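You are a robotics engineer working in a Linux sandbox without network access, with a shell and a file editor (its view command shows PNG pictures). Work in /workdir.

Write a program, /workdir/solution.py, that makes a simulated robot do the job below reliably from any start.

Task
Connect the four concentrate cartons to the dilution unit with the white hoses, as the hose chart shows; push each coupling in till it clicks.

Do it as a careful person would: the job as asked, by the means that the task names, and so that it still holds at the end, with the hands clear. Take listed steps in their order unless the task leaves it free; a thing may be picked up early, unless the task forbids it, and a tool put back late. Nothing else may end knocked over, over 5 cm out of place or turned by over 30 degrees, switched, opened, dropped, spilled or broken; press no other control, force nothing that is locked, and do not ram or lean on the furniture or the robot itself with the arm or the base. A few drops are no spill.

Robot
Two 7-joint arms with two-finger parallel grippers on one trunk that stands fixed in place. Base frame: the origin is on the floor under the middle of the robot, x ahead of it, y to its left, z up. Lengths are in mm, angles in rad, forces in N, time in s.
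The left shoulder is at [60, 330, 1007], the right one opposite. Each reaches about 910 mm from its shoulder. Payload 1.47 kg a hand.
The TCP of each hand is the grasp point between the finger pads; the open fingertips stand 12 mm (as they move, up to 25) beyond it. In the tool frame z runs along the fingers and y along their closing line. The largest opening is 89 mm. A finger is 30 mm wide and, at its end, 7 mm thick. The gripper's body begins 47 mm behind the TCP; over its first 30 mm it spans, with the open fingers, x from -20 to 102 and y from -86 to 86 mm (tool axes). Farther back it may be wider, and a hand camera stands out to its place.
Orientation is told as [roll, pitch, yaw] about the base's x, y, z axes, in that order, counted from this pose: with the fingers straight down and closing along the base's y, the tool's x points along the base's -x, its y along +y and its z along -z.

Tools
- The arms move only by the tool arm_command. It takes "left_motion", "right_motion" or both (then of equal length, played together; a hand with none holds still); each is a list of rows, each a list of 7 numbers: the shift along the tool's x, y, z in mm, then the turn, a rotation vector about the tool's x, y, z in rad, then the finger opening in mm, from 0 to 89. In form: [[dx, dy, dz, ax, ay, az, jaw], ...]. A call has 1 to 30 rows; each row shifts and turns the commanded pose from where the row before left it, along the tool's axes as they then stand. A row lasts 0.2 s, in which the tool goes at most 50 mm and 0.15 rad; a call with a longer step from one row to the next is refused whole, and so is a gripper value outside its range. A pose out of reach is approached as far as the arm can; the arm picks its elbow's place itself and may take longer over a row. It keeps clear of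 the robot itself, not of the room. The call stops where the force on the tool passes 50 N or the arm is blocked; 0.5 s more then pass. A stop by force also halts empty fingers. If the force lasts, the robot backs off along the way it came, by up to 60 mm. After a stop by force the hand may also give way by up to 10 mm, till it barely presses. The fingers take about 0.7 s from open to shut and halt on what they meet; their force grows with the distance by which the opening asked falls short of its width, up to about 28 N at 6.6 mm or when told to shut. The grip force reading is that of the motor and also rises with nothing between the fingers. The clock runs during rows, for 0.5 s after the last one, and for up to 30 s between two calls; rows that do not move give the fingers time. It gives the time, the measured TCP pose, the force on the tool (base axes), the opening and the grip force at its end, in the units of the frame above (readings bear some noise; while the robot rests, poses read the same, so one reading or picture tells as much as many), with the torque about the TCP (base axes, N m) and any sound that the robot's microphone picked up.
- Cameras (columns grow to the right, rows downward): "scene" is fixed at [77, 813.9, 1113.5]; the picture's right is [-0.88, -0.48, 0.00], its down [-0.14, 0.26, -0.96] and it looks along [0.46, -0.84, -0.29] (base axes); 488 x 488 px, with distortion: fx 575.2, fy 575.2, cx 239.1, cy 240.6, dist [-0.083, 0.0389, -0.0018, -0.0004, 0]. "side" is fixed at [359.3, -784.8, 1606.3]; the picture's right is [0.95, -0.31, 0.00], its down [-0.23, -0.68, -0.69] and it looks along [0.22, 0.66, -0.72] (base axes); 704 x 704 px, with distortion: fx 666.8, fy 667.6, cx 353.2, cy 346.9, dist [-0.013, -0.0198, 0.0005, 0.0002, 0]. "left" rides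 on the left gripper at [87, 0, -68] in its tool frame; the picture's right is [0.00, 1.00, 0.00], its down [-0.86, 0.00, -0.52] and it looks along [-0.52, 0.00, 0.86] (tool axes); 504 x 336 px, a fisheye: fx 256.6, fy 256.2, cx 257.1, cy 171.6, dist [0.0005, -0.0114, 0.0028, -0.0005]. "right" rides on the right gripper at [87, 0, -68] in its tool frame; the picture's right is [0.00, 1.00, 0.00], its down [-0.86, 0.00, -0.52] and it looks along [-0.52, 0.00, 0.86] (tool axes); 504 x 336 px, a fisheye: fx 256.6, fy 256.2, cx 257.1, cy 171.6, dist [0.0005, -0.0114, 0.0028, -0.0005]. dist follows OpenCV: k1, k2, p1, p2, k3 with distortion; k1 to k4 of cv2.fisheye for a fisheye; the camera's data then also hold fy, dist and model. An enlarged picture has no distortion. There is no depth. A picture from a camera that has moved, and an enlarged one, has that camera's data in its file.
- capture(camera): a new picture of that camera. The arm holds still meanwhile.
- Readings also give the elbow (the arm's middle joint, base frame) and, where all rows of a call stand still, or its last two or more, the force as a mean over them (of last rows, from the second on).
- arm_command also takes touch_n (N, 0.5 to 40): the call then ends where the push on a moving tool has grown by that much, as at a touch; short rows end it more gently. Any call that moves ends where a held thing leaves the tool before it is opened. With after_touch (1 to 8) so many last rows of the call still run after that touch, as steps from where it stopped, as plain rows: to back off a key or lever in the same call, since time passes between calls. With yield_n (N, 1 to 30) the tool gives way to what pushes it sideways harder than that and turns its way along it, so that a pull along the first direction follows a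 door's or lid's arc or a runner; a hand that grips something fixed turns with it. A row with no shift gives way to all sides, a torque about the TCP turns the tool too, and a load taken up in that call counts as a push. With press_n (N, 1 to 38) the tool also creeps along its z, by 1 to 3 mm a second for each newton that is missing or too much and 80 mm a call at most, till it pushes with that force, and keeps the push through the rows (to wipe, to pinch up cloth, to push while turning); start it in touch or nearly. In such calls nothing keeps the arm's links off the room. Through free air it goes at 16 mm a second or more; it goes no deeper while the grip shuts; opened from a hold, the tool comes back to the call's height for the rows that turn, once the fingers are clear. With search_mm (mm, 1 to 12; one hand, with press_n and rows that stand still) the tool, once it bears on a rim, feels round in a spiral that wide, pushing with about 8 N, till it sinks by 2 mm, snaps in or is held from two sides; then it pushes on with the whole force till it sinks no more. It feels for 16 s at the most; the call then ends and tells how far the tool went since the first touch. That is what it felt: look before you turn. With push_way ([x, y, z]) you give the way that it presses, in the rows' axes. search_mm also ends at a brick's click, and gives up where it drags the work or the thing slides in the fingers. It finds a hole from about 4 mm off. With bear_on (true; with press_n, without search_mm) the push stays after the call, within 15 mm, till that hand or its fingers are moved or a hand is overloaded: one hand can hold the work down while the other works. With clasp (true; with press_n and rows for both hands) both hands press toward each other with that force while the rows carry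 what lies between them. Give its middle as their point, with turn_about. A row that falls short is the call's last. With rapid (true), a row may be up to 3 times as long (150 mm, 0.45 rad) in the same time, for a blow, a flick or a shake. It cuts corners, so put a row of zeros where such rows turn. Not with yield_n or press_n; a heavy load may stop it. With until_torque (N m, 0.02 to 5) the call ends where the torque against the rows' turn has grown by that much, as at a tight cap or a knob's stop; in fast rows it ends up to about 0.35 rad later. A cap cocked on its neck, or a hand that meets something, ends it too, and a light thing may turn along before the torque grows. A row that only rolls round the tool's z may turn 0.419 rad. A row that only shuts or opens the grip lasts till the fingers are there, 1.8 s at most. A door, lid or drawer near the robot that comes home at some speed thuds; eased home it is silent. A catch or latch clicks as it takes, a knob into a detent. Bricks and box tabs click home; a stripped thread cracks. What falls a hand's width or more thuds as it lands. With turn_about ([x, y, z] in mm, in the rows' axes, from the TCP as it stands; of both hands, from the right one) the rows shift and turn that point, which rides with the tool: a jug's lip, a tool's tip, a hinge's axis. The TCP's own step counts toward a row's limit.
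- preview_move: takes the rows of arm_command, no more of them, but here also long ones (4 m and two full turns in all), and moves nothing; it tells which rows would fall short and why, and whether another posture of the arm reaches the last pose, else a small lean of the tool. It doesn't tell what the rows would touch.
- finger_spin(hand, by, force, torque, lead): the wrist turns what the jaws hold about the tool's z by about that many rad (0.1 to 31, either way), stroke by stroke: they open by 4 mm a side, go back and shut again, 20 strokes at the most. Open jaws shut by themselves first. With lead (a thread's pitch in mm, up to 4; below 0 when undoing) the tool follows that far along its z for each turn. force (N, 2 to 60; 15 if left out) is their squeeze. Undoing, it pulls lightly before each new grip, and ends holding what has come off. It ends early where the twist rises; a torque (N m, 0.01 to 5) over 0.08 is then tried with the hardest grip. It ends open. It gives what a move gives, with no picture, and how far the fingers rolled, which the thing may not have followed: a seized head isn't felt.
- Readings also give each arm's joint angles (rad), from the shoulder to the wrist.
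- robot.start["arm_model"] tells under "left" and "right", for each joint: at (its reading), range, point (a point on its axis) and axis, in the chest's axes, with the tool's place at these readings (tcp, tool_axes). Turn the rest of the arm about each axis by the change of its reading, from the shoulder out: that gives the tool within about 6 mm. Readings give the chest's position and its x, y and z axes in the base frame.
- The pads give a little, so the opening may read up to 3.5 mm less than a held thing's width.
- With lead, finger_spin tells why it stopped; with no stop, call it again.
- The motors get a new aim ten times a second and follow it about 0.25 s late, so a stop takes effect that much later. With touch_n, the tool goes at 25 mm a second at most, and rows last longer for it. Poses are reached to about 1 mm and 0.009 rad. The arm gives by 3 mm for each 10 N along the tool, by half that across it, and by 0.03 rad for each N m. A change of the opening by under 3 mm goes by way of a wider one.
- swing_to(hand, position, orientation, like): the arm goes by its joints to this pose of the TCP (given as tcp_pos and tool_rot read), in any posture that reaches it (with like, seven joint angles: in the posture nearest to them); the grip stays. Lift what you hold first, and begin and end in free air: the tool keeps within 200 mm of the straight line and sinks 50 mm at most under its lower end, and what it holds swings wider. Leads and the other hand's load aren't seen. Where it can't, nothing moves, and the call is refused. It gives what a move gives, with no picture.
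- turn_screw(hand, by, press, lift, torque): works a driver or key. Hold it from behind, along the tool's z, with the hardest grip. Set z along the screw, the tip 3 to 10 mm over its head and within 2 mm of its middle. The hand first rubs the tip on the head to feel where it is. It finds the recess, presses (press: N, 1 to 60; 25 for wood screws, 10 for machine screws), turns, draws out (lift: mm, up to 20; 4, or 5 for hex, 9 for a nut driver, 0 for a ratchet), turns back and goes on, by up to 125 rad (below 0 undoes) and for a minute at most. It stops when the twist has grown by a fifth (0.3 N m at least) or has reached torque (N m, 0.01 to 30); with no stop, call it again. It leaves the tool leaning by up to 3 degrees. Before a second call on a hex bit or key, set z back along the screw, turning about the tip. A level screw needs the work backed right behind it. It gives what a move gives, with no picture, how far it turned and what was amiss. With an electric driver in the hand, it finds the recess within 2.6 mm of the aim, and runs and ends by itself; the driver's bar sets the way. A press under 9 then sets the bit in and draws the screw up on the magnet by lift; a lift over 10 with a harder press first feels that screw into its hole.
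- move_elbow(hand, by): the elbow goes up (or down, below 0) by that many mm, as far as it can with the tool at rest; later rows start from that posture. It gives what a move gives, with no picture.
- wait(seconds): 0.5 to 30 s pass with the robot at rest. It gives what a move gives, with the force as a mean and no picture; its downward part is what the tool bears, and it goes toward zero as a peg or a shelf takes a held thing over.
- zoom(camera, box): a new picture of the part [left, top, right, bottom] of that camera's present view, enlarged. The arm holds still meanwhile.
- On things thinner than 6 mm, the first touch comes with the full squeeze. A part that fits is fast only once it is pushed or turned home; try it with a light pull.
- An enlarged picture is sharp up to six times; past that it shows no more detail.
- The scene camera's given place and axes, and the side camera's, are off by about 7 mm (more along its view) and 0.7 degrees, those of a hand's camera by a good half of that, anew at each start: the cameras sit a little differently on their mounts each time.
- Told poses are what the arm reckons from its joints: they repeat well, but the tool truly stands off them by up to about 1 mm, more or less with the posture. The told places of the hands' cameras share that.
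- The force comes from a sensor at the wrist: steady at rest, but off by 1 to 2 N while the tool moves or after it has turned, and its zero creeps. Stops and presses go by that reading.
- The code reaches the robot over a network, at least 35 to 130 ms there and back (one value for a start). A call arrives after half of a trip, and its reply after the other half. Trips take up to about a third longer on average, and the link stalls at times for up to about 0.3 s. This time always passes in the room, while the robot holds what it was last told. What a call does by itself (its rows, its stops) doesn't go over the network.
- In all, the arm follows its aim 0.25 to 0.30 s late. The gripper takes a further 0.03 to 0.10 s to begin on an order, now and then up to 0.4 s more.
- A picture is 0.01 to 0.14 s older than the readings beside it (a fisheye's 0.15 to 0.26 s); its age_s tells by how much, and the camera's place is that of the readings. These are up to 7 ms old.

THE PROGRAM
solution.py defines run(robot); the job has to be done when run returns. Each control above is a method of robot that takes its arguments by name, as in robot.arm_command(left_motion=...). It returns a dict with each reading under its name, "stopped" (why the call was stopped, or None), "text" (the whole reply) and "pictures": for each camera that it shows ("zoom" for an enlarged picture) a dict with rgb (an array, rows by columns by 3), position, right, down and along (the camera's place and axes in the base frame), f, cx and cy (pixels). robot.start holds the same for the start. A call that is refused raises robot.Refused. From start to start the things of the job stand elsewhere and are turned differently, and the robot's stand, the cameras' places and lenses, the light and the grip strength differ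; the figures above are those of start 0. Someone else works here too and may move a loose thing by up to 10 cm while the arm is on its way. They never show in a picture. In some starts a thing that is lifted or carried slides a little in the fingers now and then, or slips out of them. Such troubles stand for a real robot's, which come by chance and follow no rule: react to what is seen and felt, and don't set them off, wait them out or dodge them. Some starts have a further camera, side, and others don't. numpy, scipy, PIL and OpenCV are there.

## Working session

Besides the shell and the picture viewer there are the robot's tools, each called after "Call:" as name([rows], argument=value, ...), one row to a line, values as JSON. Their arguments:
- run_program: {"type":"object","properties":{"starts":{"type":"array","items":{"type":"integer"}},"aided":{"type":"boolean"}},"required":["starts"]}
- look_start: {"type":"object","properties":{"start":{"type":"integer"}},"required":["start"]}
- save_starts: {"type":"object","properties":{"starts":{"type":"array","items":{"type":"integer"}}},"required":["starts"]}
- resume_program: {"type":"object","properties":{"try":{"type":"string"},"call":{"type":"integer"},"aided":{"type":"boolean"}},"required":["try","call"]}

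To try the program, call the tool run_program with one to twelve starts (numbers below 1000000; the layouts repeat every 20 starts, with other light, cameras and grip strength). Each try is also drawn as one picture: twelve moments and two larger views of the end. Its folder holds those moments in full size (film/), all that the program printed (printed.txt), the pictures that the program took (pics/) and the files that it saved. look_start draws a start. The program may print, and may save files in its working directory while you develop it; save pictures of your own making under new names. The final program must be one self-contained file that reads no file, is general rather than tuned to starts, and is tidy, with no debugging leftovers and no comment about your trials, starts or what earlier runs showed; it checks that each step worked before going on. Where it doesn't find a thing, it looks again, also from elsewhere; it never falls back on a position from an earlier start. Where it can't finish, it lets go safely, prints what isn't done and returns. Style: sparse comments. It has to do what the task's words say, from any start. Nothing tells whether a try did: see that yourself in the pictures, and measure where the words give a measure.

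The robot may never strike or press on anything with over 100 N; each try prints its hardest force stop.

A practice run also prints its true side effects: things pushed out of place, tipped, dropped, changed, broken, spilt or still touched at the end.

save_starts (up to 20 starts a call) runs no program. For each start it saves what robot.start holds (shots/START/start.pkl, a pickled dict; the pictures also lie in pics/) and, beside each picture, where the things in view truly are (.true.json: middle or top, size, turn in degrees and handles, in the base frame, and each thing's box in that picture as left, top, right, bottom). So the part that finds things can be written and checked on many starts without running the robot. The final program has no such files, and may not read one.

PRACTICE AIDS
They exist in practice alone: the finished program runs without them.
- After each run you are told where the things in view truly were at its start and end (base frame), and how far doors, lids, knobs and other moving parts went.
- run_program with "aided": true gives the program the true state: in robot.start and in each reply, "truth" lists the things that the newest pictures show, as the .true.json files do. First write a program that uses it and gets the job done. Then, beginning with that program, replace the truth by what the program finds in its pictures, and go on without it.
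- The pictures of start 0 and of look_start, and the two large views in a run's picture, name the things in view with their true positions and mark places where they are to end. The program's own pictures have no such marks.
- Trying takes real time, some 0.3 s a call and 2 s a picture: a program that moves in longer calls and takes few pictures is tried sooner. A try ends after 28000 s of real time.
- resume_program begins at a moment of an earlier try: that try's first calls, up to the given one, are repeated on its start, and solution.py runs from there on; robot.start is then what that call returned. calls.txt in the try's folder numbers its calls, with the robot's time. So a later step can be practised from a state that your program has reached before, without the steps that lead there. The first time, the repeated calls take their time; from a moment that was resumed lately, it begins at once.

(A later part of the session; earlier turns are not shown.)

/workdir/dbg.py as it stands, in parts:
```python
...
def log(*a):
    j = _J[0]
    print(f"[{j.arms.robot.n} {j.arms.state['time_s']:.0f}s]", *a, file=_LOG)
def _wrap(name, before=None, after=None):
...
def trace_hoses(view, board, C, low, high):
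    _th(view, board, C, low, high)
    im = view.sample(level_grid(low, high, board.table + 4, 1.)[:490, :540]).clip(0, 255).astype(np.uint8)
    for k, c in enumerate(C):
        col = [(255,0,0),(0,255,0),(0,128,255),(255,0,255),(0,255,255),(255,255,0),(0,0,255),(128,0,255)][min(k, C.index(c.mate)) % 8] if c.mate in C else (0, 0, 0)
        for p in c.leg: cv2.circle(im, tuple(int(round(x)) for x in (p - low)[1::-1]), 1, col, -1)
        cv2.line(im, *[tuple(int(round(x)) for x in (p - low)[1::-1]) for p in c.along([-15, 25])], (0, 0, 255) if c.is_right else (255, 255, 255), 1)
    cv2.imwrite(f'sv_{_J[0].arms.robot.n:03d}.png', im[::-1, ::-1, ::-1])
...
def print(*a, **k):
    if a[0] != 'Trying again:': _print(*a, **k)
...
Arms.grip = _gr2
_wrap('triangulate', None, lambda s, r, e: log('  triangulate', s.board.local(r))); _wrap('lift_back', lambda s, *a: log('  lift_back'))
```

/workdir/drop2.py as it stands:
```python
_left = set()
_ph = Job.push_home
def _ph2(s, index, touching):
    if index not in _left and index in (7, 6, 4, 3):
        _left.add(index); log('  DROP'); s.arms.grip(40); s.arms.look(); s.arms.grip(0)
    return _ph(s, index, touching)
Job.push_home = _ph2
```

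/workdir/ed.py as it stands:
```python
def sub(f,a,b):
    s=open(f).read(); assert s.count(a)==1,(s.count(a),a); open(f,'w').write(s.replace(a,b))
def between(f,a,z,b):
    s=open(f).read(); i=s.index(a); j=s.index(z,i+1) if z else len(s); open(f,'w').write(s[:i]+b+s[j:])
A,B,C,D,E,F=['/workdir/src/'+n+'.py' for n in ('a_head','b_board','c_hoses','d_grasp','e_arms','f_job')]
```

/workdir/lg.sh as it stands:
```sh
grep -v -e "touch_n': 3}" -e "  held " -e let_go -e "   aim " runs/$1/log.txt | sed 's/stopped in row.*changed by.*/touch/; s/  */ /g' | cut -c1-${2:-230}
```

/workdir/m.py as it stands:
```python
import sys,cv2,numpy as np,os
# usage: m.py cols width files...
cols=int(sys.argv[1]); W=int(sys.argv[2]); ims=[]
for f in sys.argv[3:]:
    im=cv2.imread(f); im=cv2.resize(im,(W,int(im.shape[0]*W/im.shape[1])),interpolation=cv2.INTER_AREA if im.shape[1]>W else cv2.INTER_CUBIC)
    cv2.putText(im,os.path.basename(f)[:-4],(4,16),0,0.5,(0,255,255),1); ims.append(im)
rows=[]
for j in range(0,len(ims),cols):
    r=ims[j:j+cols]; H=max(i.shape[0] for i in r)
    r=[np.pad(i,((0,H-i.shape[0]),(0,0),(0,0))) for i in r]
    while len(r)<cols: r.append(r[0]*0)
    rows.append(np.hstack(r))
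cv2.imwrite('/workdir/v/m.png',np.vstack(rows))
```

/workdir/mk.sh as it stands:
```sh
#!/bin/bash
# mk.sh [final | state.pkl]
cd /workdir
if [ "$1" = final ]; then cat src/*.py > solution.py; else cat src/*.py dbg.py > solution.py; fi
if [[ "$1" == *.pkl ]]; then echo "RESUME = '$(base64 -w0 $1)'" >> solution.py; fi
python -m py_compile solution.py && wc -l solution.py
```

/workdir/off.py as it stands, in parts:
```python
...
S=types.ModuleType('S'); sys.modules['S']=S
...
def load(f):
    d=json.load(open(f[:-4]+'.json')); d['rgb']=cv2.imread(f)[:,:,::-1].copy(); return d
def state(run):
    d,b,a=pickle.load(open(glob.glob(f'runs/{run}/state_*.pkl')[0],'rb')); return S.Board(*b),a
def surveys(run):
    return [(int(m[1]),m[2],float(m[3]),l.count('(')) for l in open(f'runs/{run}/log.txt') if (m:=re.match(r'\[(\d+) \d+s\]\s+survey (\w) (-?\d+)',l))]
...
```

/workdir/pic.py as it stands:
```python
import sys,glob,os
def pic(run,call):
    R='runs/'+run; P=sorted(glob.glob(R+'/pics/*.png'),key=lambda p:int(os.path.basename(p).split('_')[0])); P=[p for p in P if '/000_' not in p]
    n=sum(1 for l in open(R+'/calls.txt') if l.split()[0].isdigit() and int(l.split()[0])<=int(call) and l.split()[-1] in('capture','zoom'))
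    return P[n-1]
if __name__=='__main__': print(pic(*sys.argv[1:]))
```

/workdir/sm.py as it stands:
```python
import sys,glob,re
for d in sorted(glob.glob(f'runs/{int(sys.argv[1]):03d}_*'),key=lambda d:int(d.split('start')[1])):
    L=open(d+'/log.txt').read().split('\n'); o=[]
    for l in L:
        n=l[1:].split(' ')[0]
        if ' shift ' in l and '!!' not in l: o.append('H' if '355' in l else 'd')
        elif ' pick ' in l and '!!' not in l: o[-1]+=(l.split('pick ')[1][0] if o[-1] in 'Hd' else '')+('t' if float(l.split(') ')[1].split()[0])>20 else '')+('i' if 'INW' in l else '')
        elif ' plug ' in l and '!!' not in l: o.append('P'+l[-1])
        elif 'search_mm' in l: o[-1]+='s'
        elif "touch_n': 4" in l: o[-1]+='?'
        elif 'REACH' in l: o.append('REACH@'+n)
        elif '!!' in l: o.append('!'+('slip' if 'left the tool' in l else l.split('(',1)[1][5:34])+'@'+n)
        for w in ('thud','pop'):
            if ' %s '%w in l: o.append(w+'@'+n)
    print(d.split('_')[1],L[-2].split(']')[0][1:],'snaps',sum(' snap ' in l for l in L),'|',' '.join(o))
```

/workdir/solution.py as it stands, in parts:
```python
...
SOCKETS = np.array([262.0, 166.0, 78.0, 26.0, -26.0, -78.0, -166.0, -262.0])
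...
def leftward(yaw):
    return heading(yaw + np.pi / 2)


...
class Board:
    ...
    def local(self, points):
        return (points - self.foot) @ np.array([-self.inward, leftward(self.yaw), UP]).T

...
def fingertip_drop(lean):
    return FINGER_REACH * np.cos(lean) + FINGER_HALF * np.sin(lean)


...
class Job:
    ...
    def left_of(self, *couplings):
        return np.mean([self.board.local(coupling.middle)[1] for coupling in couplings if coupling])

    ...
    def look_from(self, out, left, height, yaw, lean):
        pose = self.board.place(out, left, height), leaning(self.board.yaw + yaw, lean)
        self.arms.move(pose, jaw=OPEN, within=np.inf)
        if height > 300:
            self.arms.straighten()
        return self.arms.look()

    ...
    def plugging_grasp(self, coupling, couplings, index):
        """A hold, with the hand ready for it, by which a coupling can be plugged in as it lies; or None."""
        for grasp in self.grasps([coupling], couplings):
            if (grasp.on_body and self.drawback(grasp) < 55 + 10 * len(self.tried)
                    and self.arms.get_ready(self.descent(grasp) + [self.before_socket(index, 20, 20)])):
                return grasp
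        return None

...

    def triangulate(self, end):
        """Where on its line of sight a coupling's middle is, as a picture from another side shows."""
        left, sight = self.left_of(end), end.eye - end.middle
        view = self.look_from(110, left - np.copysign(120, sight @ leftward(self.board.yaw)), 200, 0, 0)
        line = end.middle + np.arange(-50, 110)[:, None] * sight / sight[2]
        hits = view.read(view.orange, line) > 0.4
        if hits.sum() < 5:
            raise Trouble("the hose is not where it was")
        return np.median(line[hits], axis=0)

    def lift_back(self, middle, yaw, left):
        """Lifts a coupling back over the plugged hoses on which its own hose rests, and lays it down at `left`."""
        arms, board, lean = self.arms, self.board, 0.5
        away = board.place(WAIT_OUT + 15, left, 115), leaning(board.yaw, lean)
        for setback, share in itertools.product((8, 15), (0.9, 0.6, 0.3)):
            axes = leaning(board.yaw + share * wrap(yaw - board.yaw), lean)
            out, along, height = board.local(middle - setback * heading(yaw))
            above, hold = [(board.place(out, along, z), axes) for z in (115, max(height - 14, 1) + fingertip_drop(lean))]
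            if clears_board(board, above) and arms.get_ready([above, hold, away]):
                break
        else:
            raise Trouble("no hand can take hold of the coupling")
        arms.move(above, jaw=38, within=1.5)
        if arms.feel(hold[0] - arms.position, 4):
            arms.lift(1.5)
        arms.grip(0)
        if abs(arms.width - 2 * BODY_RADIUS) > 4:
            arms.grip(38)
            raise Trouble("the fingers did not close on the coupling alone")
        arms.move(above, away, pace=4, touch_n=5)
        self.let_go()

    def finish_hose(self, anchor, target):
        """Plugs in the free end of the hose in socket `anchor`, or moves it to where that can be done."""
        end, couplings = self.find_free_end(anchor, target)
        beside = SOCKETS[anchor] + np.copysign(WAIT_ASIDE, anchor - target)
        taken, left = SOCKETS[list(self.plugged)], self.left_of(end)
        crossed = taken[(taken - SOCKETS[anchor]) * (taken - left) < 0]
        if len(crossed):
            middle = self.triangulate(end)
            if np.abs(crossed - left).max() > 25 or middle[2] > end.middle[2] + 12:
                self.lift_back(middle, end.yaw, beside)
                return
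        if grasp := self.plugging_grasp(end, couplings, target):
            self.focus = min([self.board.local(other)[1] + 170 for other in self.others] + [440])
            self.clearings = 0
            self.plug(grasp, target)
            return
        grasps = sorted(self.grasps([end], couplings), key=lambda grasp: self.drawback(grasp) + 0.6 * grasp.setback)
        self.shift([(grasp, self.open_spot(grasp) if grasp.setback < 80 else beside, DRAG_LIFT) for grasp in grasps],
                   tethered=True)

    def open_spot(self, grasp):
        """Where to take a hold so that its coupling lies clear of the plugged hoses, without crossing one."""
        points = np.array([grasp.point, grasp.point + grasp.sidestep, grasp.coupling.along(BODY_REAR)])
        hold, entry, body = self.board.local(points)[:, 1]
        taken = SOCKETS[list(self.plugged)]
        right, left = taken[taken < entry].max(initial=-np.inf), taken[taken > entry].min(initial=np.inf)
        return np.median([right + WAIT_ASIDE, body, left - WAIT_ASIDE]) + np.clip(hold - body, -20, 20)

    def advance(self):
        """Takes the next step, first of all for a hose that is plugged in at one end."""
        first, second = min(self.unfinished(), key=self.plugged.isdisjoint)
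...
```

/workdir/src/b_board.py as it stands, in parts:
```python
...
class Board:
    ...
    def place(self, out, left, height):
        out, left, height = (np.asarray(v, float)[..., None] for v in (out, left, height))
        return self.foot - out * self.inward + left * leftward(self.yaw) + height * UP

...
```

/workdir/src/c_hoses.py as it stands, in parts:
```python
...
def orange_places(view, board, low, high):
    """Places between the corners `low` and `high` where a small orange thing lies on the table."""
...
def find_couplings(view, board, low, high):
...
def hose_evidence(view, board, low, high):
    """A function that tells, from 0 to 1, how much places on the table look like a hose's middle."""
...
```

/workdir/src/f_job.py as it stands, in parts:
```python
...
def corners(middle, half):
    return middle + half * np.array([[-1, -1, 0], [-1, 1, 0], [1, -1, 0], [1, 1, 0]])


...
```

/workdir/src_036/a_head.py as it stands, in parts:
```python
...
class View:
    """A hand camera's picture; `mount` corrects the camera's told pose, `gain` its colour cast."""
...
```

Call:
resume_program(try="041_start105", call=314)

```text
start 105: the program ran to its end; ended at 1233 s after 447 calls; force stops 0; side effects: none; picture: runs/043_start105/film.png
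truly, at the start (base frame, mm): white suction hose middle [520.0, 278.0, 734.0]; orange hose coupling middle [641.0, 274.0, 737.0], turned -101.0 degrees; orange hose coupling middle [634.0, 236.0, 737.0], turned -101.0 degrees; white suction hose middle [520.0, 159.0, 738.0]; orange hose coupling middle [634.0, 196.0, 738.0], turned -79.0 degrees; orange hose coupling middle [635.0, 188.0, 753.0], turned -68.0 degrees; white suction hose middle [593.0, 154.0, 734.0]; orange hose coupling middle [717.0, 153.0, 737.0], turned -99.0 degrees; orange hose coupling middle [704.0, 113.0, 737.0], turned -96.0 degrees; white suction hose middle [493.0, 29.0, 734.0]; orange hose coupling middle [614.0, 42.0, 737.0], turned -93.0 degrees; orange hose coupling middle [612.0, 3.0, 737.0], turned -93.0 degrees
truly, at the end (base frame, mm): white suction hose middle [568.0, -170.0, 751.0]; orange hose coupling middle [658.0, -269.0, 738.0], turned 53.0 degrees; orange hose coupling middle [694.0, -144.0, 785.0], turned 90.0 degrees; white suction hose middle [517.0, 174.0, 748.0]; orange hose coupling middle [630.0, 211.0, 738.0], turned -80.0 degrees; orange hose coupling middle [635.0, 193.0, 739.0], turned -60.0 degrees; white suction hose middle [595.0, -354.0, 770.0]; orange hose coupling middle [695.0, -476.0, 786.0], turned 88.0 degrees; orange hose coupling middle [693.0, -232.0, 786.0], turned 91.0 degrees; white suction hose middle [586.0, -480.0, 762.0]; orange hose coupling middle [695.0, -388.0, 786.0], turned -89.0 degrees; orange hose coupling middle [695.0, -571.0, 786.0], turned -91.0 degrees
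truly, parts that move: blue spray button slides from 0 (shut) to 5 (open) mm: -0 at the start, -0 to -0 on the way, -0 at the end; dip tube of the white head turns from -32 (shut) to 32 (open) degrees: -0.1 at the start, -0.1 to -0.1 on the way, -0.1 at the end; white spray button slides from 0 (shut) to 5 (open) mm: -0 at the start, -0 to -0 on the way, -0 at the end; dip tube of the blue head turns from -32 (shut) to 32 (open) degrees: -0.1 at the start, -0.1 to -0.1 on the way, -0.1 at the end; green spray button slides from 0 (shut) to 5 (open) mm: -0 at the start, -0 to -0 on the way, -0 at the end
Not connected: carton 2 and inlet C
Not connected: carton 1 and inlet B
plugged 5
```

```bash
cd /workdir; python sm.py 043 | cut -c1-500; grep -A7 "triang" runs/043_start105/log.txt | sed "s/{'touch_n': /t/; s/stopped in row.*/STOP/" | cut -c1-110 | head -50
```

```text
start105 447 1233s snaps 2 | !and can take hold of the coup@10? P6s REACH@57 Hlt drt P1i P4 !coupling did not click')@152 !coupling has dropped from its@159?? !fingers did not close on the @195? !fingers did not close on the @211? !fingers did not close on the @227? !fingers did not close on the @243? !fingers did not close on the @259? !fingers did not close on the @275? !fingers did not close on the @292? !fingers did not close on the @309? !fingers did not close on the @325? !fingers did not 
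[10 580s]   triangulate [  20.8 -150.4   16.5]
[10 580s]   lift_back
[10 580s]   !! lift_back Trouble('no hand can take hold of the coupling')
[10 580s]   let_go [ 109.5 -275.2  200.1] 88.8
[10 580s] STEP (2, 6) [2, 5, 7]
[16 586s]   survey r 58 (17,-153,-37° 0.83 ?)
[19 591s]   triangulate [  23.8 -148.8   21. ]
[19 591s]   lift_back
[22 593s]     cmd r t4} [  34.8 -139.6   34.5] F [0.2, 0.2, 0.0] w 38.4  None
[23 599s]     shut 14.8
[24 599s]     cmd r t5} [  50.3 -101.4  112. ] F [0.2, 0.0, -0.2] w 14.8  None
[25 605s]     cmd r t5} [ 92.8   9.  114. ] F [0.1, 0.0, -0.2] w 14.8  None
[26 612s]     cmd r t5} [101.7  31.4 114.6] F [0.3, 0.0, -0.3] w 14.8  None
[26 614s]   let_go [101.7  31.4 114.6] 14.8
--
[169 839s]   triangulate [ 45.1 -23.3   9.5]
[169 839s]   lift_back
[172 841s]     cmd r t4} [ 51.3 -17.5  29.5] F [0.0, -0.3, 0.3] w 38.4  None
[173 847s]     shut 14.8
[174 847s]     cmd r t5} [ 60.8  11.2 115.4] F [0.3, -0.1, -0.2] w 14.8  None
[175 854s]     cmd r t5} [ 99.2 117.7 114.5] F [0.3, 0.1, -0.4] w 14.8  None
[175 861s]   let_go [ 99.2 117.7 114.5] 14.8
[177 862s]     cmd r t3} [ 99.3 117.7  29.8] F [0.0, -0.1, -0.2] w 14.8  None
--
[189 879s]   triangulate [45.1 42.5  5. ]
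[189 879s]   lift_back
[192 882s]     cmd r t4} [51.8 48.  72.4] F [-0.2, -1.1, 0.7] w 38.0  STOP
[194 887s]     shut 0.0
[195 888s]   !! lift_back Trouble('the fingers did not close on the coupling alone')
[195 888s]   let_go [51.8 48.1 73.6] 38.0
[196 890s] STEP (1, 4) [1, 2, 5, 6, 7]
[202 895s]   survey r 146 (46,42,-36° 0.85 ?)
[205 900s]   triangulate [45.  42.2  5. ]
[205 900s]   lift_back
[208 902s]     cmd r t4} [50.4 46.4 69.7] F [-0.1, -1.3, 0.9] w 37.2  STOP
[210 908s]     shut 0.0
[211 909s]   !! lift_back Trouble('the fingers did not close on the coupling alone')
[211 909s]   let_go [51.5 46.5 70.8] 37.6
[212 910s] STEP (1, 4) [1, 2, 5, 6, 7]
[218 916s]   survey r 146 (45,41,-38° 0.76 ?)
[221 921s]   triangulate [44.6 40.9  6. ]
[221 921s]   lift_back
[224 924s]     cmd r t4} [51.6 45.9 55.9] F [0.1, -1.5, 0.6] w 37.6  STOP
[226 930s]     shut 0.0
[227 931s]   !! lift_back Trouble('the fingers did not close on the coupling alone')
[227 931s]   let_go [51.4 45.1 57.7] 37.6
[228 933s] STEP (1, 4) [1, 2, 5, 6, 7]
[234 938s]   survey r 146 (47,43,-38° 0.76 ?)
[237 943s]   triangulate [45.7 42.3  5.5]
[237 943s]   lift_back
```

```bash
cd /workdir && R=runs/043_start105; ls $R/sv_1[68]* $R/state_1[5-8]*; awk -F'[][ ]' '$2>=26 && $2<=42' $R/log.txt | cut -c1-110; python m.py 3 500 $R/sv_037.png $R/sv_166.png $R/sv_186.png
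```

```text
runs/043_start105/state_160.pkl
runs/043_start105/state_180.pkl
runs/043_start105/sv_166.png
runs/043_start105/sv_186.png
[26 612s]     cmd r {'touch_n': 5} [101.7  31.4 114.6] F [0.3, 0.0, -0.3] w 14.8  None
[26 614s]   let_go [101.7  31.4 114.6] 14.8
[28 616s]     cmd r {'touch_n': 3} [101.5  31.   30.2] F [0.3, 0.4, 0.1] w 14.8  None
[31 621s] STEP (2, 6) [2, 5, 7]
[37 627s]   survey r 58 (46,-8,-29° 0.84 ?)
[38 627s]   plug 6
[38 627s]   pick r (46,-8,-29° 0.84 ?) 8.0 [6.5 6.5] ss0 
[41 632s]     aim [-1.2 -0.9  0. ] 0.2
```

View /workdir/v/m.png

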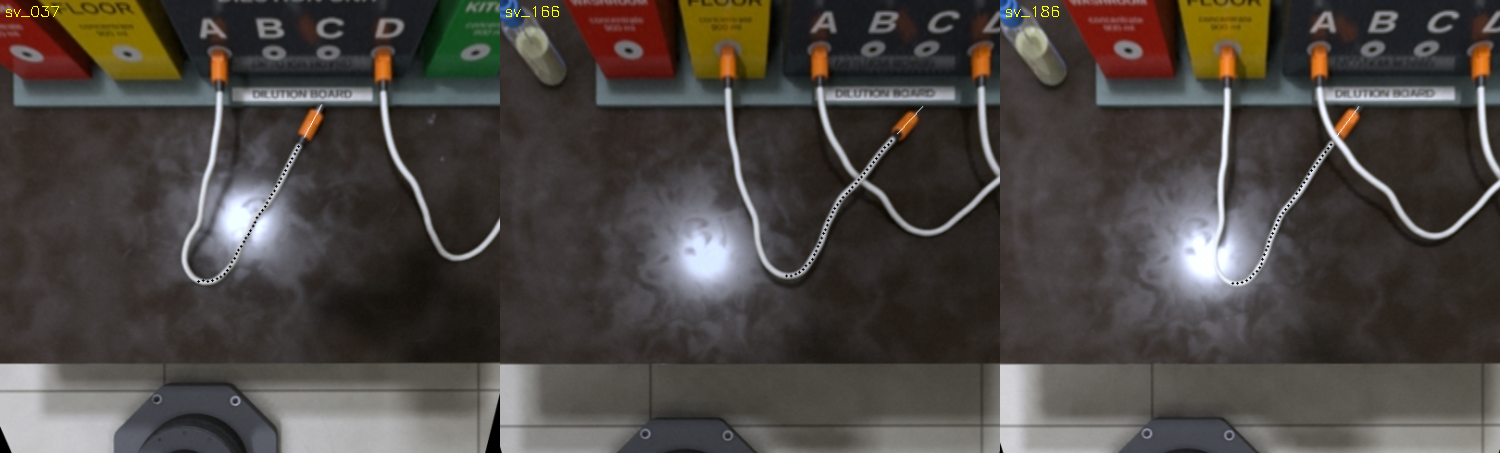

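```bash
cd /workdir && cat > t.py <<'EOF'
from off import *
import os
def P(run,off,call):
    R='runs/'+run; Ps=sorted(glob.glob(R+'/pics/*.png'),key=lambda p:int(os.path.basename(p).split('_')[0])); Ps=[p for p in Ps if '/000_' not in p]
    n=sum(1 for l in open(R+'/calls.txt') if l.split()[0].isdigit() and off<int(l.split()[0])<=off+call and l.split()[-1] in('capture','zoom'))
    return Ps[n-1]
for run,off,sc,tc in (('043_start105',314,16,19),('043_start105',314,166,169),('043_start105',314,186,189),('043_start105',314,202,205),('043_start105',314,218,221),('041_start101',0,318,321),('041_start102',0,255,258),('041_start105',0,282,285),('040_start104',428,6,9)):
    board,a=state(run); _,h,left,_=[s for s in surveys(run) if s[0]==sc][0]; h={'l':'left','r':'right'}[h]
    wide,near,v2=[S.View(load(P(run,off,c)),a['mount'][h],a['gain'][h]) for c in (sc-1,sc,tc)]
    region=S.corners(board.place(155,left,0),np.array([245,270,0]))
    pl=S.orange_places(wide,board,region[0],region[-1]); Cs=S.find_couplings(near,board,pl.min(0)-45,pl.max(0)+45); S.trace_hoses(wide,board,Cs,region[0],region[-1])
    e=Cs[0]; leg=e.leg[:24,:2]; w=np.diff(leg,axis=0)
    ev=S.hose_evidence(v2,board,e.middle-160,e.middle+160)(leg[1:],np.arctan2(w[:,1],w[:,0]))
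    print(run,tc,''.join(str(min(9,int(x*10))) for x in ev),round(ev[3:18].mean(),2))
EOF
python t.py
```

```text
043_start105 19 01000000000100015100010 0.07
043_start105 169 00000000100045001000000 0.09
043_start105 189 99959999999997655555589 0.83
043_start105 205 99757787669999985454559 0.78
043_start105 221 99955555555555655444555 0.51
041_start101 321 00200000100000050000000 0.06
041_start102 258 30001200000005100000000 0.07
041_start105 285 00000000010003500000100 0.08
040_start104 9 00001045200000110550203 0.16
```

```bash
cd /workdir && cat > t.py <<'EOF'
from ed import *
between(F, '    def triangulate(self', '        line = end.middle +', '''    def locate_raised(self, end):
        """A coupling's true middle, if a picture from another side shows its leg off the table; else None."""
        sight, leg = end.eye - end.middle, end.leg[3:19, :2]
        view = self.look_from(110, self.left_of(end) - np.copysign(120, sight @ leftward(self.board.yaw)), 200, 0, 0)
        evidence = hose_evidence(view, self.board, end.middle - 160, end.middle + 160)
        if evidence(leg[1:], np.arctan2(*np.diff(leg, axis=0).T[::-1])).mean() > 0.35:
            return None
''')
between(F, '        taken, left = SOCKETS[list(self.plugged)], self.left_of(end)', '        if grasp := self.plugging_grasp(end, couplings, target):', '''        taken = SOCKETS[list(self.plugged)]
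        crosses = np.any((taken - SOCKETS[anchor]) * (taken - self.left_of(end)) < 0)
        if crosses and (middle := self.locate_raised(end)) is not None:
            self.lift_back(middle, end.yaw, beside)
            return
''')
sub(F, "product((8, 15), (0.9", "product((8, 14, 20), (0.9")
sub(F, '''            above, hold = [(board.place(out, along, z), axes) for z in (115, max(height - 14, 1) + fingertip_drop(lean))]
''', '''            above = board.place(out, along, 115), axes
            hold = board.place(out, along, max(height - 14, 1) + fingertip_drop(lean)), axes
''')
sub('dbg.py', "_wrap('triangulate', None, lambda s, r, e: log('  triangulate', s.board.local(r)))", "_wrap('locate_raised', None, lambda s, r, e: log('  triangulate', r is not None and s.board.local(r)))")
EOF
python t.py && ./mk.sh runs/043_start105/state_180.pkl && sed 's/(7, 6, 4, 3)/(3,)/' drop2.py >> solution.py
```

```text
1432 solution.py
```

Call:
resume_program(try="043_start105", call=494)

```text
start 105: the program ran to its end; ended at 1197 s after 219 calls; force stops 0; side effects: none; picture: runs/044_start105/film.png
truly, at the start (base frame, mm): white suction hose middle [520.0, 278.0, 734.0]; orange hose coupling middle [641.0, 274.0, 737.0], turned -101.0 degrees; orange hose coupling middle [634.0, 236.0, 737.0], turned -101.0 degrees; white suction hose middle [520.0, 159.0, 738.0]; orange hose coupling middle [634.0, 196.0, 738.0], turned -79.0 degrees; orange hose coupling middle [635.0, 188.0, 753.0], turned -68.0 degrees; white suction hose middle [593.0, 154.0, 734.0]; orange hose coupling middle [717.0, 153.0, 737.0], turned -99.0 degrees; orange hose coupling middle [704.0, 113.0, 737.0], turned -96.0 degrees; white suction hose middle [493.0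, 29.0, 734.0]; orange hose coupling middle [614.0, 42.0, 737.0], turned -93.0 degrees; orange hose coupling middle [612.0, 3.0, 737.0], turned -93.0 degrees
truly, at the end (base frame, mm): white suction hose middle [584.0, -244.0, 766.0]; orange hose coupling middle [695.0, -336.0, 786.0], turned 90.0 degrees; orange hose coupling middle [689.0, -146.0, 785.0], turned 94.0 degrees; white suction hose middle [592.0, -168.0, 771.0]; orange hose coupling middle [694.0, -48.0, 786.0], turned -89.0 degrees; orange hose coupling middle [695.0, -284.0, 785.0], turned -91.0 degrees; white suction hose middle [597.0, -356.0, 765.0]; orange hose coupling middle [695.0, -476.0, 786.0], turned 89.0 degrees; orange hose coupling middle [695.0, -233.0, 785.0], turned 92.0 degrees; white suction hose middle [587.0, -481.0, 761.0]; orange hose coupling middle [695.0, -389.0, 786.0], turned -89.0 degrees; orange hose coupling middle [695.0, -572.0, 786.0], turned -91.0 degrees
truly, parts that move: white spray button slides from 0 (shut) to 5 (open) mm: -0 at the start, -0 to -0 on the way, -0 at the end; blue spray button slides from 0 (shut) to 5 (open) mm: -0 at the start, -0 to -0 on the way, -0 at the end; green spray button slides from 0 (shut) to 5 (open) mm: -0 at the start, -0 to -0 on the way, -0 at the end; dip tube of the blue head turns from -32 (shut) to 32 (open) degrees: -0.1 at the start, -0.1 to -0.1 on the way, -0.1 at the end
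plugged 8
```

```bash
cd /workdir; python sm.py 044 | cut -c1-500; grep -E "triang|survey|pick|!!|pitch" runs/044_start105/log.txt | cut -c1-110 | head -50
```

```text
start105 219 1197s snaps 3 | drt drt P4 dlt !fingers did not get down to t@86 dlt REACH@108 P0 P3 !coupling did not click')@158 !coupling has dropped from its@164? P3
[7 876s]   survey r 146 (20,131,-8° 0.82 ?)
[8 876s]   pick r (20,131,-8° 0.82 ?) 55.5 [6.5 6.5] ss0 
[27 906s]   survey r 146 (47,66,-31° 0.60 ?)
[30 911s]   triangulate False
[31 911s]   pick r (47,66,-31° 0.60 ?) 32.0 [6.5 6.5] ss16 
[52 945s]   survey r 146 (47,103,-26° 0.83 ?)
[53 945s]   pick r (47,103,-26° 0.83 ?) 8.0 [6.5 6.5] ss2 
[65 963s]     pitch 0.09
[78 982s]   survey l 440 (67,505,11° 0.87 R) (74,523,13° 0.83 L)
[79 982s]   pick l (67,505,11° 0.87 R) 45.5 [6.5 1.9] ss0 
[86 993s]   !! pick Trouble('the fingers did not get down to the table')
[93 1000s]   survey l 440 (67,498,18° 0.86 R) (74,522,13° 0.87 L)
[94 1000s]   pick l (67,498,18° 0.86 R) 65.5 [6.5 6.5] ss0 
[112 1027s]   survey l 304 (85,222,5° 0.80 R) (183,381,60° 0.85 L)
[115 1035s]   pick r (183,381,60° 0.85 L) 8.0 [6.5 6.5] ss0 
[126 1053s]     pitch 0.00
[138 1071s]   survey r 242 (50,238,12° 0.85 ?)
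[139 1071s]   pick r (50,238,12° 0.85 ?) 8.0 [6.5 6.5] ss6 
[151 1090s]     pitch 0.04
[158 1100s]   !! push_home Trouble('the coupling did not click')
[164 1108s]   !! reseat Trouble('the coupling has dropped from its socket')
[171 1115s]   survey r 242 (44,19,-52° 0.74 ?)
[174 1121s]   triangulate [65.8 39.7 52. ]
[191 1154s]   survey r 242 (48,185,-26° 0.86 ?)
[192 1154s]   pick r (48,185,-26° 0.86 ?) 13.0 [6.5 6.5] ss6 
[204 1173s]     pitch 0.01
```

```bash
cd /workdir && grep -c pop runs/044_start105/log.txt; awk -F'[][ ]' '($2>=8 && $2<=22) || ($2>=192 && $2<=203)' runs/044_start105/log.txt | sed "s/{'touch_n': /t/; s/stopped in row.*/STOP/" | grep cmd | cut -c1-100; f=$(ls runs/044_start105/pics/*right.png | sort -V | tail -2 | head -1); python -c "
import cv2; im=cv2.imread('$f'); cv2.imwrite('v/m.png', cv2.resize(im[110:260,90:400],None,fx=3.5,fy=3.5,interpolation=cv2.INTER_CUBIC))"
```

```text
0
[13 883s]     cmd r t3} [ 74.9 136.7  28.9] F [0.2, 0.1, 0.3] w 17.9  None
[14 885s]     cmd r t3} [ 74.6 136.6  25.2] F [-0.1, -0.7, 0.6] w 17.9  STOP
[17 889s]     cmd r t5} [137.8 131.2  39.8] F [0.0, -0.2, -0.1] w 4.4  None
[18 895s]     cmd r t5} [121.  131.5  39.5] F [0.3, 0.1, -0.1] w 4.4  None
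[19 897s]     cmd r t3} [120.9 131.2  29.7] F [0.1, -0.4, 0.1] w 4.4  None
[197 1161s]     cmd r t6} [ 63.8 191.8  49.3] F [0.1, 0.1, 0.0] w 28.3  None
[198 1162s]     cmd r t6} [ 63.7 191.8  31.2] F [0.1, 0.4, 0.1] w 28.3  None
[199 1164s]     cmd r t6} [ 63.5 192.   27.4] F [0.1, -0.3, 0.6] w 28.3  STOP
```

View /workdir/v/m.png

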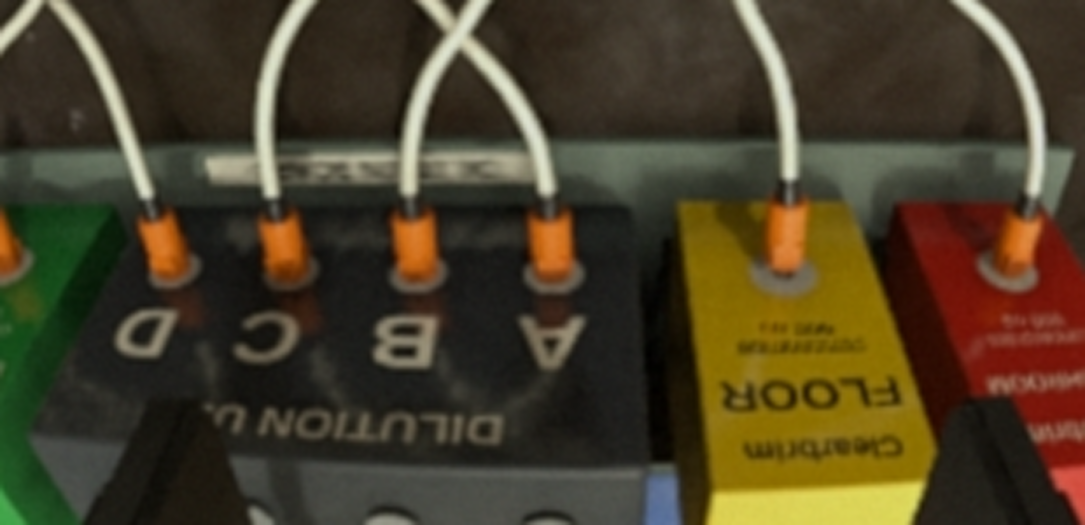

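```bash
cd /workdir && R=runs/044_start105; python -c "
import cv2,numpy as np
ims=[cv2.resize(cv2.imread(f)[20:130,200:380],None,fx=3,fy=3,interpolation=cv2.INTER_CUBIC) for f in ('runs/043_start105/sv_186.png','$R/sv_007.png','$R/sv_052.png')]
cv2.imwrite('v/m.png',np.hstack(ims))"; grep -h "" $R/printed.txt | head; grep -n -i -E "differ|diverg|replay|repeat" $R/calls.txt | head
```

```text
plugged 8
```

View /workdir/v/m.png

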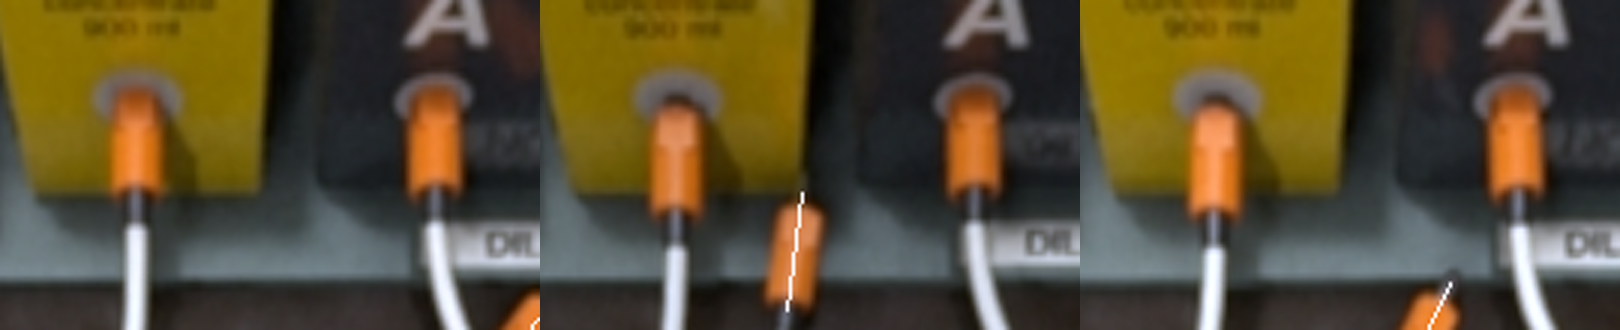

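```bash
cd /workdir && cp -r src src_044 && ./mk.sh && cat drop2.py >> solution.py
```

```text
1431 solution.py
```

Call:
run_program(starts=[101,102,104])

```text
start 101: the program ran to its end; ended at 1208 s after 721 calls; force stops 0; side effects: none; picture: runs/045_start101/film.png
truly, at the start (base frame, mm): white suction hose middle [427.0, 356.0, 733.0]; orange hose coupling middle [542.0, 316.0, 737.0], turned -118.0 degrees; orange hose coupling middle [524.0, 282.0, 738.0], turned -118.0 degrees; white suction hose middle [576.0, 181.0, 734.0]; orange hose coupling middle [697.0, 184.0, 737.0], turned -98.0 degrees; orange hose coupling middle [692.0, 145.0, 737.0], turned -98.0 degrees; white suction hose middle [395.0, 151.0, 735.0]; orange hose coupling middle [517.0, 141.0, 737.0], turned -104.0 degrees; orange hose coupling middle [503.0, 92.0, 738.0], turned -109.0 degrees; white suction hose middle [475.0, 95.0, 734.0]; orange hose coupling middle [595.0, 71.0, 737.0], turned -110.0 degrees; orange hose coupling middle [581.0, 34.0, 737.0], turned -111.0 degrees; blue spray button middle [670.0, 100.0, 837.0], slid to -0.0 (shut 0.0, open 5.0); blue spray head middle [670.0, 100.0, 805.0], turned 0.0 degrees; yellow concentrate carton middle [700.0, -94.0, 813.0], turned -90.0 degrees; blue-topped spray bottle middle [670.0, 100.0, 776.0], turned 0.0 degrees
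truly, at the end (base frame, mm): white suction hose middle [542.0, -117.0, 770.0]; orange hose coupling middle [645.0, 2.0, 786.0], turned -88.0 degrees; orange hose coupling middle [645.0, -234.0, 786.0], turned -91.0 degrees; white suction hose middle [537.0, -190.0, 767.0]; orange hose coupling middle [645.0, -286.0, 786.0], turned 89.0 degrees; orange hose coupling middle [645.0, -95.0, 785.0], turned 92.0 degrees; white suction hose middle [543.0, -305.0, 768.0]; orange hose coupling middle [645.0, -183.0, 786.0], turned -88.0 degrees; orange hose coupling middle [644.0, -425.0, 786.0], turned -92.0 degrees; white suction hose middle [536.0, -430.0, 764.0]; orange hose coupling middle [644.0, -522.0, 786.0], turned 89.0 degrees; orange hose coupling middle [644.0, -338.0, 786.0], turned 91.0 degrees
truly, parts that move: blue spray button slides from 0 (shut) to 5 (open) mm: -0 at the start, -0 to -0 on the way, -0 at the end; dip tube of the white head turns from -32 (shut) to 32 (open) degrees: -0.1 at the start, -0.1 to -0.1 on the way, -0.1 at the end; white spray button slides from 0 (shut) to 5 (open) mm: -0 at the start, -0 to -0 on the way, -0 at the end; dip tube of the blue head turns from -32 (shut) to 32 (open) degrees: -0.1 at the start, -0.1 to -0.1 on the way, -0.1 at the end
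plugged 8

start 102: the program ran to its end; ended at 949 s after 611 calls; force stops 0; side effects: none; picture: runs/045_start102/film.png
truly, at the start (base frame, mm): white suction hose middle [386.0, 329.0, 734.0]; orange hose coupling middle [501.0, 368.0, 737.0], turned -80.0 degrees; orange hose coupling middle [508.0, 329.0, 737.0], turned -80.0 degrees; white suction hose middle [425.0, 269.0, 734.0]; orange hose coupling middle [544.0, 292.0, 737.0], turned -88.0 degrees; orange hose coupling middle [546.0, 253.0, 737.0], turned -88.0 degrees; white suction hose middle [353.0, 221.0, 735.0]; orange hose coupling middle [469.0, 229.0, 740.0], turned 102.0 degrees; orange hose coupling middle [470.0, 208.0, 738.0], turned 75.0 degrees; white suction hose middle [429.0, 118.0, 734.0]; orange hose coupling middle [549.0, 134.0, 737.0], turned -91.0 degrees; orange hose coupling middle [547.0, 95.0, 737.0], turned -90.0 degrees; yellow concentrate carton middle [644.0, -71.0, 813.0], turned -92.0 degrees; blue spray button middle [620.0, 150.0, 837.0], slid to -0.0 (shut 0.0, open 5.0); red concentrate carton middle [647.0, 25.0, 813.0], turned -92.0 degrees; blue spray head middle [620.0, 150.0, 805.0], turned 0.0 degrees
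truly, at the end (base frame, mm): white suction hose middle [486.0, -89.0, 770.0]; orange hose coupling middle [592.0, 27.0, 785.0], turned -91.0 degrees; orange hose coupling middle [584.0, -209.0, 786.0], turned -92.0 degrees; white suction hose middle [478.0, -163.0, 762.0]; orange hose coupling middle [589.0, -70.0, 785.0], turned -90.0 degrees; orange hose coupling middle [583.0, -261.0, 786.0], turned -93.0 degrees; white suction hose middle [483.0, -276.0, 764.0]; orange hose coupling middle [578.0, -400.0, 786.0], turned 86.0 degrees; orange hose coupling middle [586.0, -158.0, 785.0], turned 90.0 degrees; white suction hose middle [469.0, -402.0, 761.0]; orange hose coupling middle [581.0, -314.0, 786.0], turned -90.0 degrees; orange hose coupling middle [575.0, -496.0, 786.0], turned -93.0 degrees; blue concentrate carton middle [632.0, -499.0, 813.0], turned -92.0 degrees; green concentrate carton middle [636.0, -403.0, 813.0], turned -92.0 degrees; white spray button middle [612.0, -655.0, 839.0], slid to -0.0 (shut 0.0, open 5.0); white spray head middle [612.0, -655.0, 807.0], turned 70.0 degrees
truly, parts that move: blue spray button slides from 0 (shut) to 5 (open) mm: -0 at the start, -0 to -0 on the way, -0 at the end; white spray button slides from 0 (shut) to 5 (open) mm: -0 at the start, -0 to -0 on the way, -0 at the end; dip tube of the white head turns from -32 (shut) to 32 (open) degrees: -0.1 at the start, -0.1 to -0.1 on the way, -0.1 at the end; dip tube of the blue head turns from -32 (shut) to 32 (open) degrees: -0.1 at the start, -0.1 to -0.1 on the way, -0.1 at the end
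plugged 8

start 104: the program ran to its end; ended at 1784 s after 847 calls; force stops 0; side effects: none; picture: runs/045_start104/film.png
truly, at the start (base frame, mm): white suction hose middle [582.0, 350.0, 734.0]; orange hose coupling middle [678.0, 299.0, 737.0], turned -106.0 degrees; orange hose coupling middle [668.0, 262.0, 737.0], turned -106.0 degrees; white suction hose middle [421.0, 309.0, 734.0]; orange hose coupling middle [533.0, 355.0, 737.0], turned -80.0 degrees; orange hose coupling middle [543.0, 318.0, 737.0], turned -76.0 degrees; white suction hose middle [356.0, 241.0, 731.0]; orange hose coupling middle [473.0, 232.0, 738.0], turned 90.0 degrees; orange hose coupling middle [469.0, 209.0, 739.0], turned 70.0 degrees; white suction hose middle [455.0, 174.0, 734.0]; orange hose coupling middle [574.0, 197.0, 737.0], turned -88.0 degrees; orange hose coupling middle [575.0, 158.0, 737.0], turned -88.0 degrees; sponge middle [690.0, 370.0, 746.0]; blue spray button middle [670.0, 200.0, 837.0], slid to -0.0 (shut 0.0, open 5.0); blue spray head middle [670.0, 200.0, 805.0], turned 0.0 degrees; blue-topped spray bottle middle [670.0, 200.0, 776.0], turned 0.0 degrees
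truly, at the end (base frame, mm): white suction hose middle [552.0, -104.0, 764.0]; orange hose coupling middle [657.0, -186.0, 785.0], turned 90.0 degrees; orange hose coupling middle [653.0, 6.0, 786.0], turned 91.0 degrees; white suction hose middle [422.0, 309.0, 734.0]; orange hose coupling middle [533.0, 356.0, 738.0], turned -78.0 degrees; orange hose coupling middle [543.0, 318.0, 737.0], turned -76.0 degrees; white suction hose middle [558.0, -203.0, 766.0]; orange hose coupling middle [658.0, -324.0, 786.0], turned 87.0 degrees; orange hose coupling middle [657.0, -83.0, 786.0], turned 92.0 degrees; white suction hose middle [549.0, -330.0, 761.0]; orange hose coupling middle [658.0, -238.0, 786.0], turned -88.0 degrees; orange hose coupling middle [658.0, -421.0, 786.0], turned -92.0 degrees; white spray button middle [662.0, -605.0, 839.0], slid to -0.0 (shut 0.0, open 5.0); white spray head middle [662.0, -605.0, 807.0], turned 70.0 degrees
truly, parts that move: blue spray button slides from 0 (shut) to 5 (open) mm: -0 at the start, -0 to -0 on the way, -0 at the end; white spray button slides from 0 (shut) to 5 (open) mm: -0 at the start, -0 to -0 on the way, -0 at the end; dip tube of the blue head turns from -32 (shut) to 32 (open) degrees: -0.1 at the start, -0.1 to -0.1 on the way, -0.1 at the end; dip tube of the white head turns from -32 (shut) to 32 (open) degrees: -0.1 at the start, -0.1 to -0.1 on the way, -0.1 at the end
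Not connected: carton 2 and inlet C
Not connected: carton 1 and inlet B
plugged 5
```

```bash
cd /workdir; ./mk.sh; python sm.py 045 | sed "s/!coupling did not click')@[0-9]* !coupling has dropped from its/DROP/g" | cut -c1-600
```

```text
1431 solution.py
start101 721 1208s snaps 8 | Hlt drt P5is P7 DROP@139 drti P7s drt P2i !slip@228 P2s P6 DROP@286? P6 Hlt drt P1s P4 DROP@432? drt P4 !slip@493 drt drt drt P4 dl P0 P3 DROP@665? P3s
start102 611 949s snaps 8 | dr P5i P7 DROP@120 drt P7 Hlt dr P2s P6 DROP@266? P6 !slip@304 P6 dl P1ss? !coupling did not click')@375 P1 P4 DROP@436? P4 dl P0 P3 DROP@557? P3
start104 847 1784s snaps 6 | dr P5is P7 DROP@117 drt P7s Hlt drt P2 P6 DROP@260? P6 Hlti dr P1s P4 !fingers did not get down to t@393 drt !fingers did not get down to t@409 drti !ped in row 8 (right hand): th@430 drti !ped in row 14 (right hand): t@455 drti !fingers did not get down to t@477 drt !fingers did not get down to t@496 drti drt !fingers did not get down to t@538 P4 !fingers did not get down to t@556 drt !fingers did not get down to t@575 P4 !fingers did not get down to t@592 P4 DROP@629? P4ss? !coupling did not click')@678ss? !coupling did not click')@690ss? !coupling did not click'
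```

```bash
cd /workdir && R=runs/045_start104; awk -F'[][ ]' '$2>=376 && $2<=700' $R/log.txt | grep -E "survey|pick r|pick l|!!|pitch|pop|check|triang|press|touching|ring|reseat" | sed "s/{'touch_n': /t/; s/stopped in row.*/STOP/; s/Trouble//" | cut -c1-105; python m.py 4 400 $(ls $R/sv_* | sort -V | awk -F'sv_' '$2+0>=376' | sed -n '1p;3p;7p;12p')
```

```text
[382 609s]   survey r 146 (50,174,4° 0.55 ?)
[383 609s]   pick r (50,174,4° 0.55 ?) 13.0 [6.5 6.5] ss20 
[393 625s]   !! pick ('the fingers did not get down to the table')
[400 631s]   survey r 146 (44,190,43° 0.86 ?)
[401 631s]   pick r (44,190,43° 0.86 ?) 45.5 [6.5 6.5] ss32 
[409 644s]   !! pick ('the fingers did not get down to the table')
[417 653s]   survey r 146 (44,192,46° 0.88 ?)
[420 664s]   pick r (44,192,46° 0.88 ?) 65.5 [6.5 6.5] ss30 INW
[430 682s]   !! shift ("STOP
[442 703s]   survey r 146 (44,188,49° 0.87 ?)
[445 714s]   pick r (44,188,49° 0.87 ?) 95.5 [6.5 3.2] ss4 INW
[455 730s]   !! shift ("STOP
[467 753s]   survey r 146 (46,189,41° 0.89 ?)
[470 764s]   pick r (46,189,41° 0.89 ?) 115.5 [6.5 3.9] ss0 INW
[477 775s]   !! pick ('the fingers did not get down to the table')
[487 794s]   survey r 146 (45,190,43° 0.87 ?)
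[488 794s]   pick r (45,190,43° 0.87 ?) 45.5 [6.5 6.5] ss30 
[496 807s]   !! pick ('the fingers did not get down to the table')
[504 815s]   survey r 146 (42,191,54° 0.87 ?)
[507 826s]   pick r (42,191,54° 0.87 ?) 65.5 [6.5 6.5] ss20 INW
[530 872s]   survey r 146 (44,141,-36° 0.81 ?)
[531 872s]   pick r (44,141,-36° 0.81 ?) 135.5 [6.5 6.5] ss0 
[538 882s]   !! pick ('the fingers did not get down to the table')
[546 890s]   survey r 146 (45,143,-35° 0.71 ?)
[547 890s]   pick r (45,143,-35° 0.71 ?) 8.0 [ 6.5 -1.6] ss10 
[556 903s]   !! pick ('the fingers did not get down to the table')
[563 910s]   survey r 146 (45,142,-40° 0.83 ?)
[564 910s]   pick r (45,142,-40° 0.83 ?) 125.5 [6.5 6.5] ss0 
[575 925s]   !! pick ('the fingers did not get down to the table')
[582 931s]   survey r 146 (45,140,-40° 0.85 ?)
[583 931s]   pick r (45,140,-40° 0.85 ?) 8.0 [ 6.5 -0.8] ss10 
[592 946s]   !! pick ('the fingers did not get down to the table')
[600 953s]   survey r 146 (39,136,-26° 0.79 ?)
[601 953s]   pick r (39,136,-26° 0.79 ?) 13.0 [6.5 1.3] ss6 
[614 972s]     ring 0.6
[614 972s]     pitch 0.15
[621 980s]     touching [ 40.5 -25.4  78. ]
[622 983s]   !! push_home ('the coupling did not click')
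[624 985s]   reseat 4
[629 993s]   !! reseat ('the coupling has dropped from its socket')
[635 998s]   survey r 146 (37,-30,-55° 0.78 ?)
[638 1002s]   triangulate [ 37.8 -29.6   9.5]
[656 1038s]   survey r 146 (45,86,-41° 0.85 ?)
[657 1038s]   pick r (45,86,-41° 0.85 ?) 13.0 [6.5 6.5] ss14 
[669 1056s]     ring 0.6
[669 1056s]     pitch -0.03
[672 1061s]     touching [ 42.9 -25.4  76.3]
[674 1062s]     cmd r {'press_n': 26} [ 29.4 -26.3  72.6] F [-23.7, -3.6, 6.1] w 14.8  None
[675 1064s]     cmd r {'press_n': 26, 'search_mm': 7} [ 28.8 -29.3  81.1] F [-12.6, -0.7, 0.1] w 14.8  No
[676 1081s]     cmd r {'press_n': 26, 'search_mm': 11} [ 24.4 -27.2  77.4] F [-5.8, -4.9, -2.6] w 14.8  N
[678 1100s]   !! push_home ('the coupling did not click')
[679 1102s]   reseat 4
[684 1109s]     touching [ 39.  -26.   72.2]
[686 1110s]     cmd r {'press_n': 26} [ 25.2 -26.2  70. ] F [-23.9, -4.2, 8.0] w 14.8  None
[687 1111s]     cmd r {'press_n': 26, 'search_mm': 7} [ 24.9 -27.   70.5] F [-6.7, -5.9, 4.6] w 14.8  Non
[688 1128s]     cmd r {'press_n': 26, 'search_mm': 11} [ 24.2 -27.8  70.6] F [-9.9, 9.1, 6.6] w 14.8  Non
[690 1147s]   !! push_home ('the coupling did not click')
[691 1148s]   reseat 4
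[696 1156s]     touching [ 37.8 -26.   72. ]
[698 1157s]     cmd r {'press_n': 26} [ 25.4 -26.   70.1] F [-23.9, -4.3, 7.8] w 14.8  None
[699 1158s]     cmd r {'press_n': 26, 'search_mm': 7} [ 25.1 -26.5  71.9] F [-2.5, -0.2, 0.0] w 14.8  Non
[700 1175s]     cmd r {'press_n': 26, 'search_mm': 11} [ 24.5 -27.3  71.6] F [-12.2, -5.4, 7.5] w 14.8  N
```

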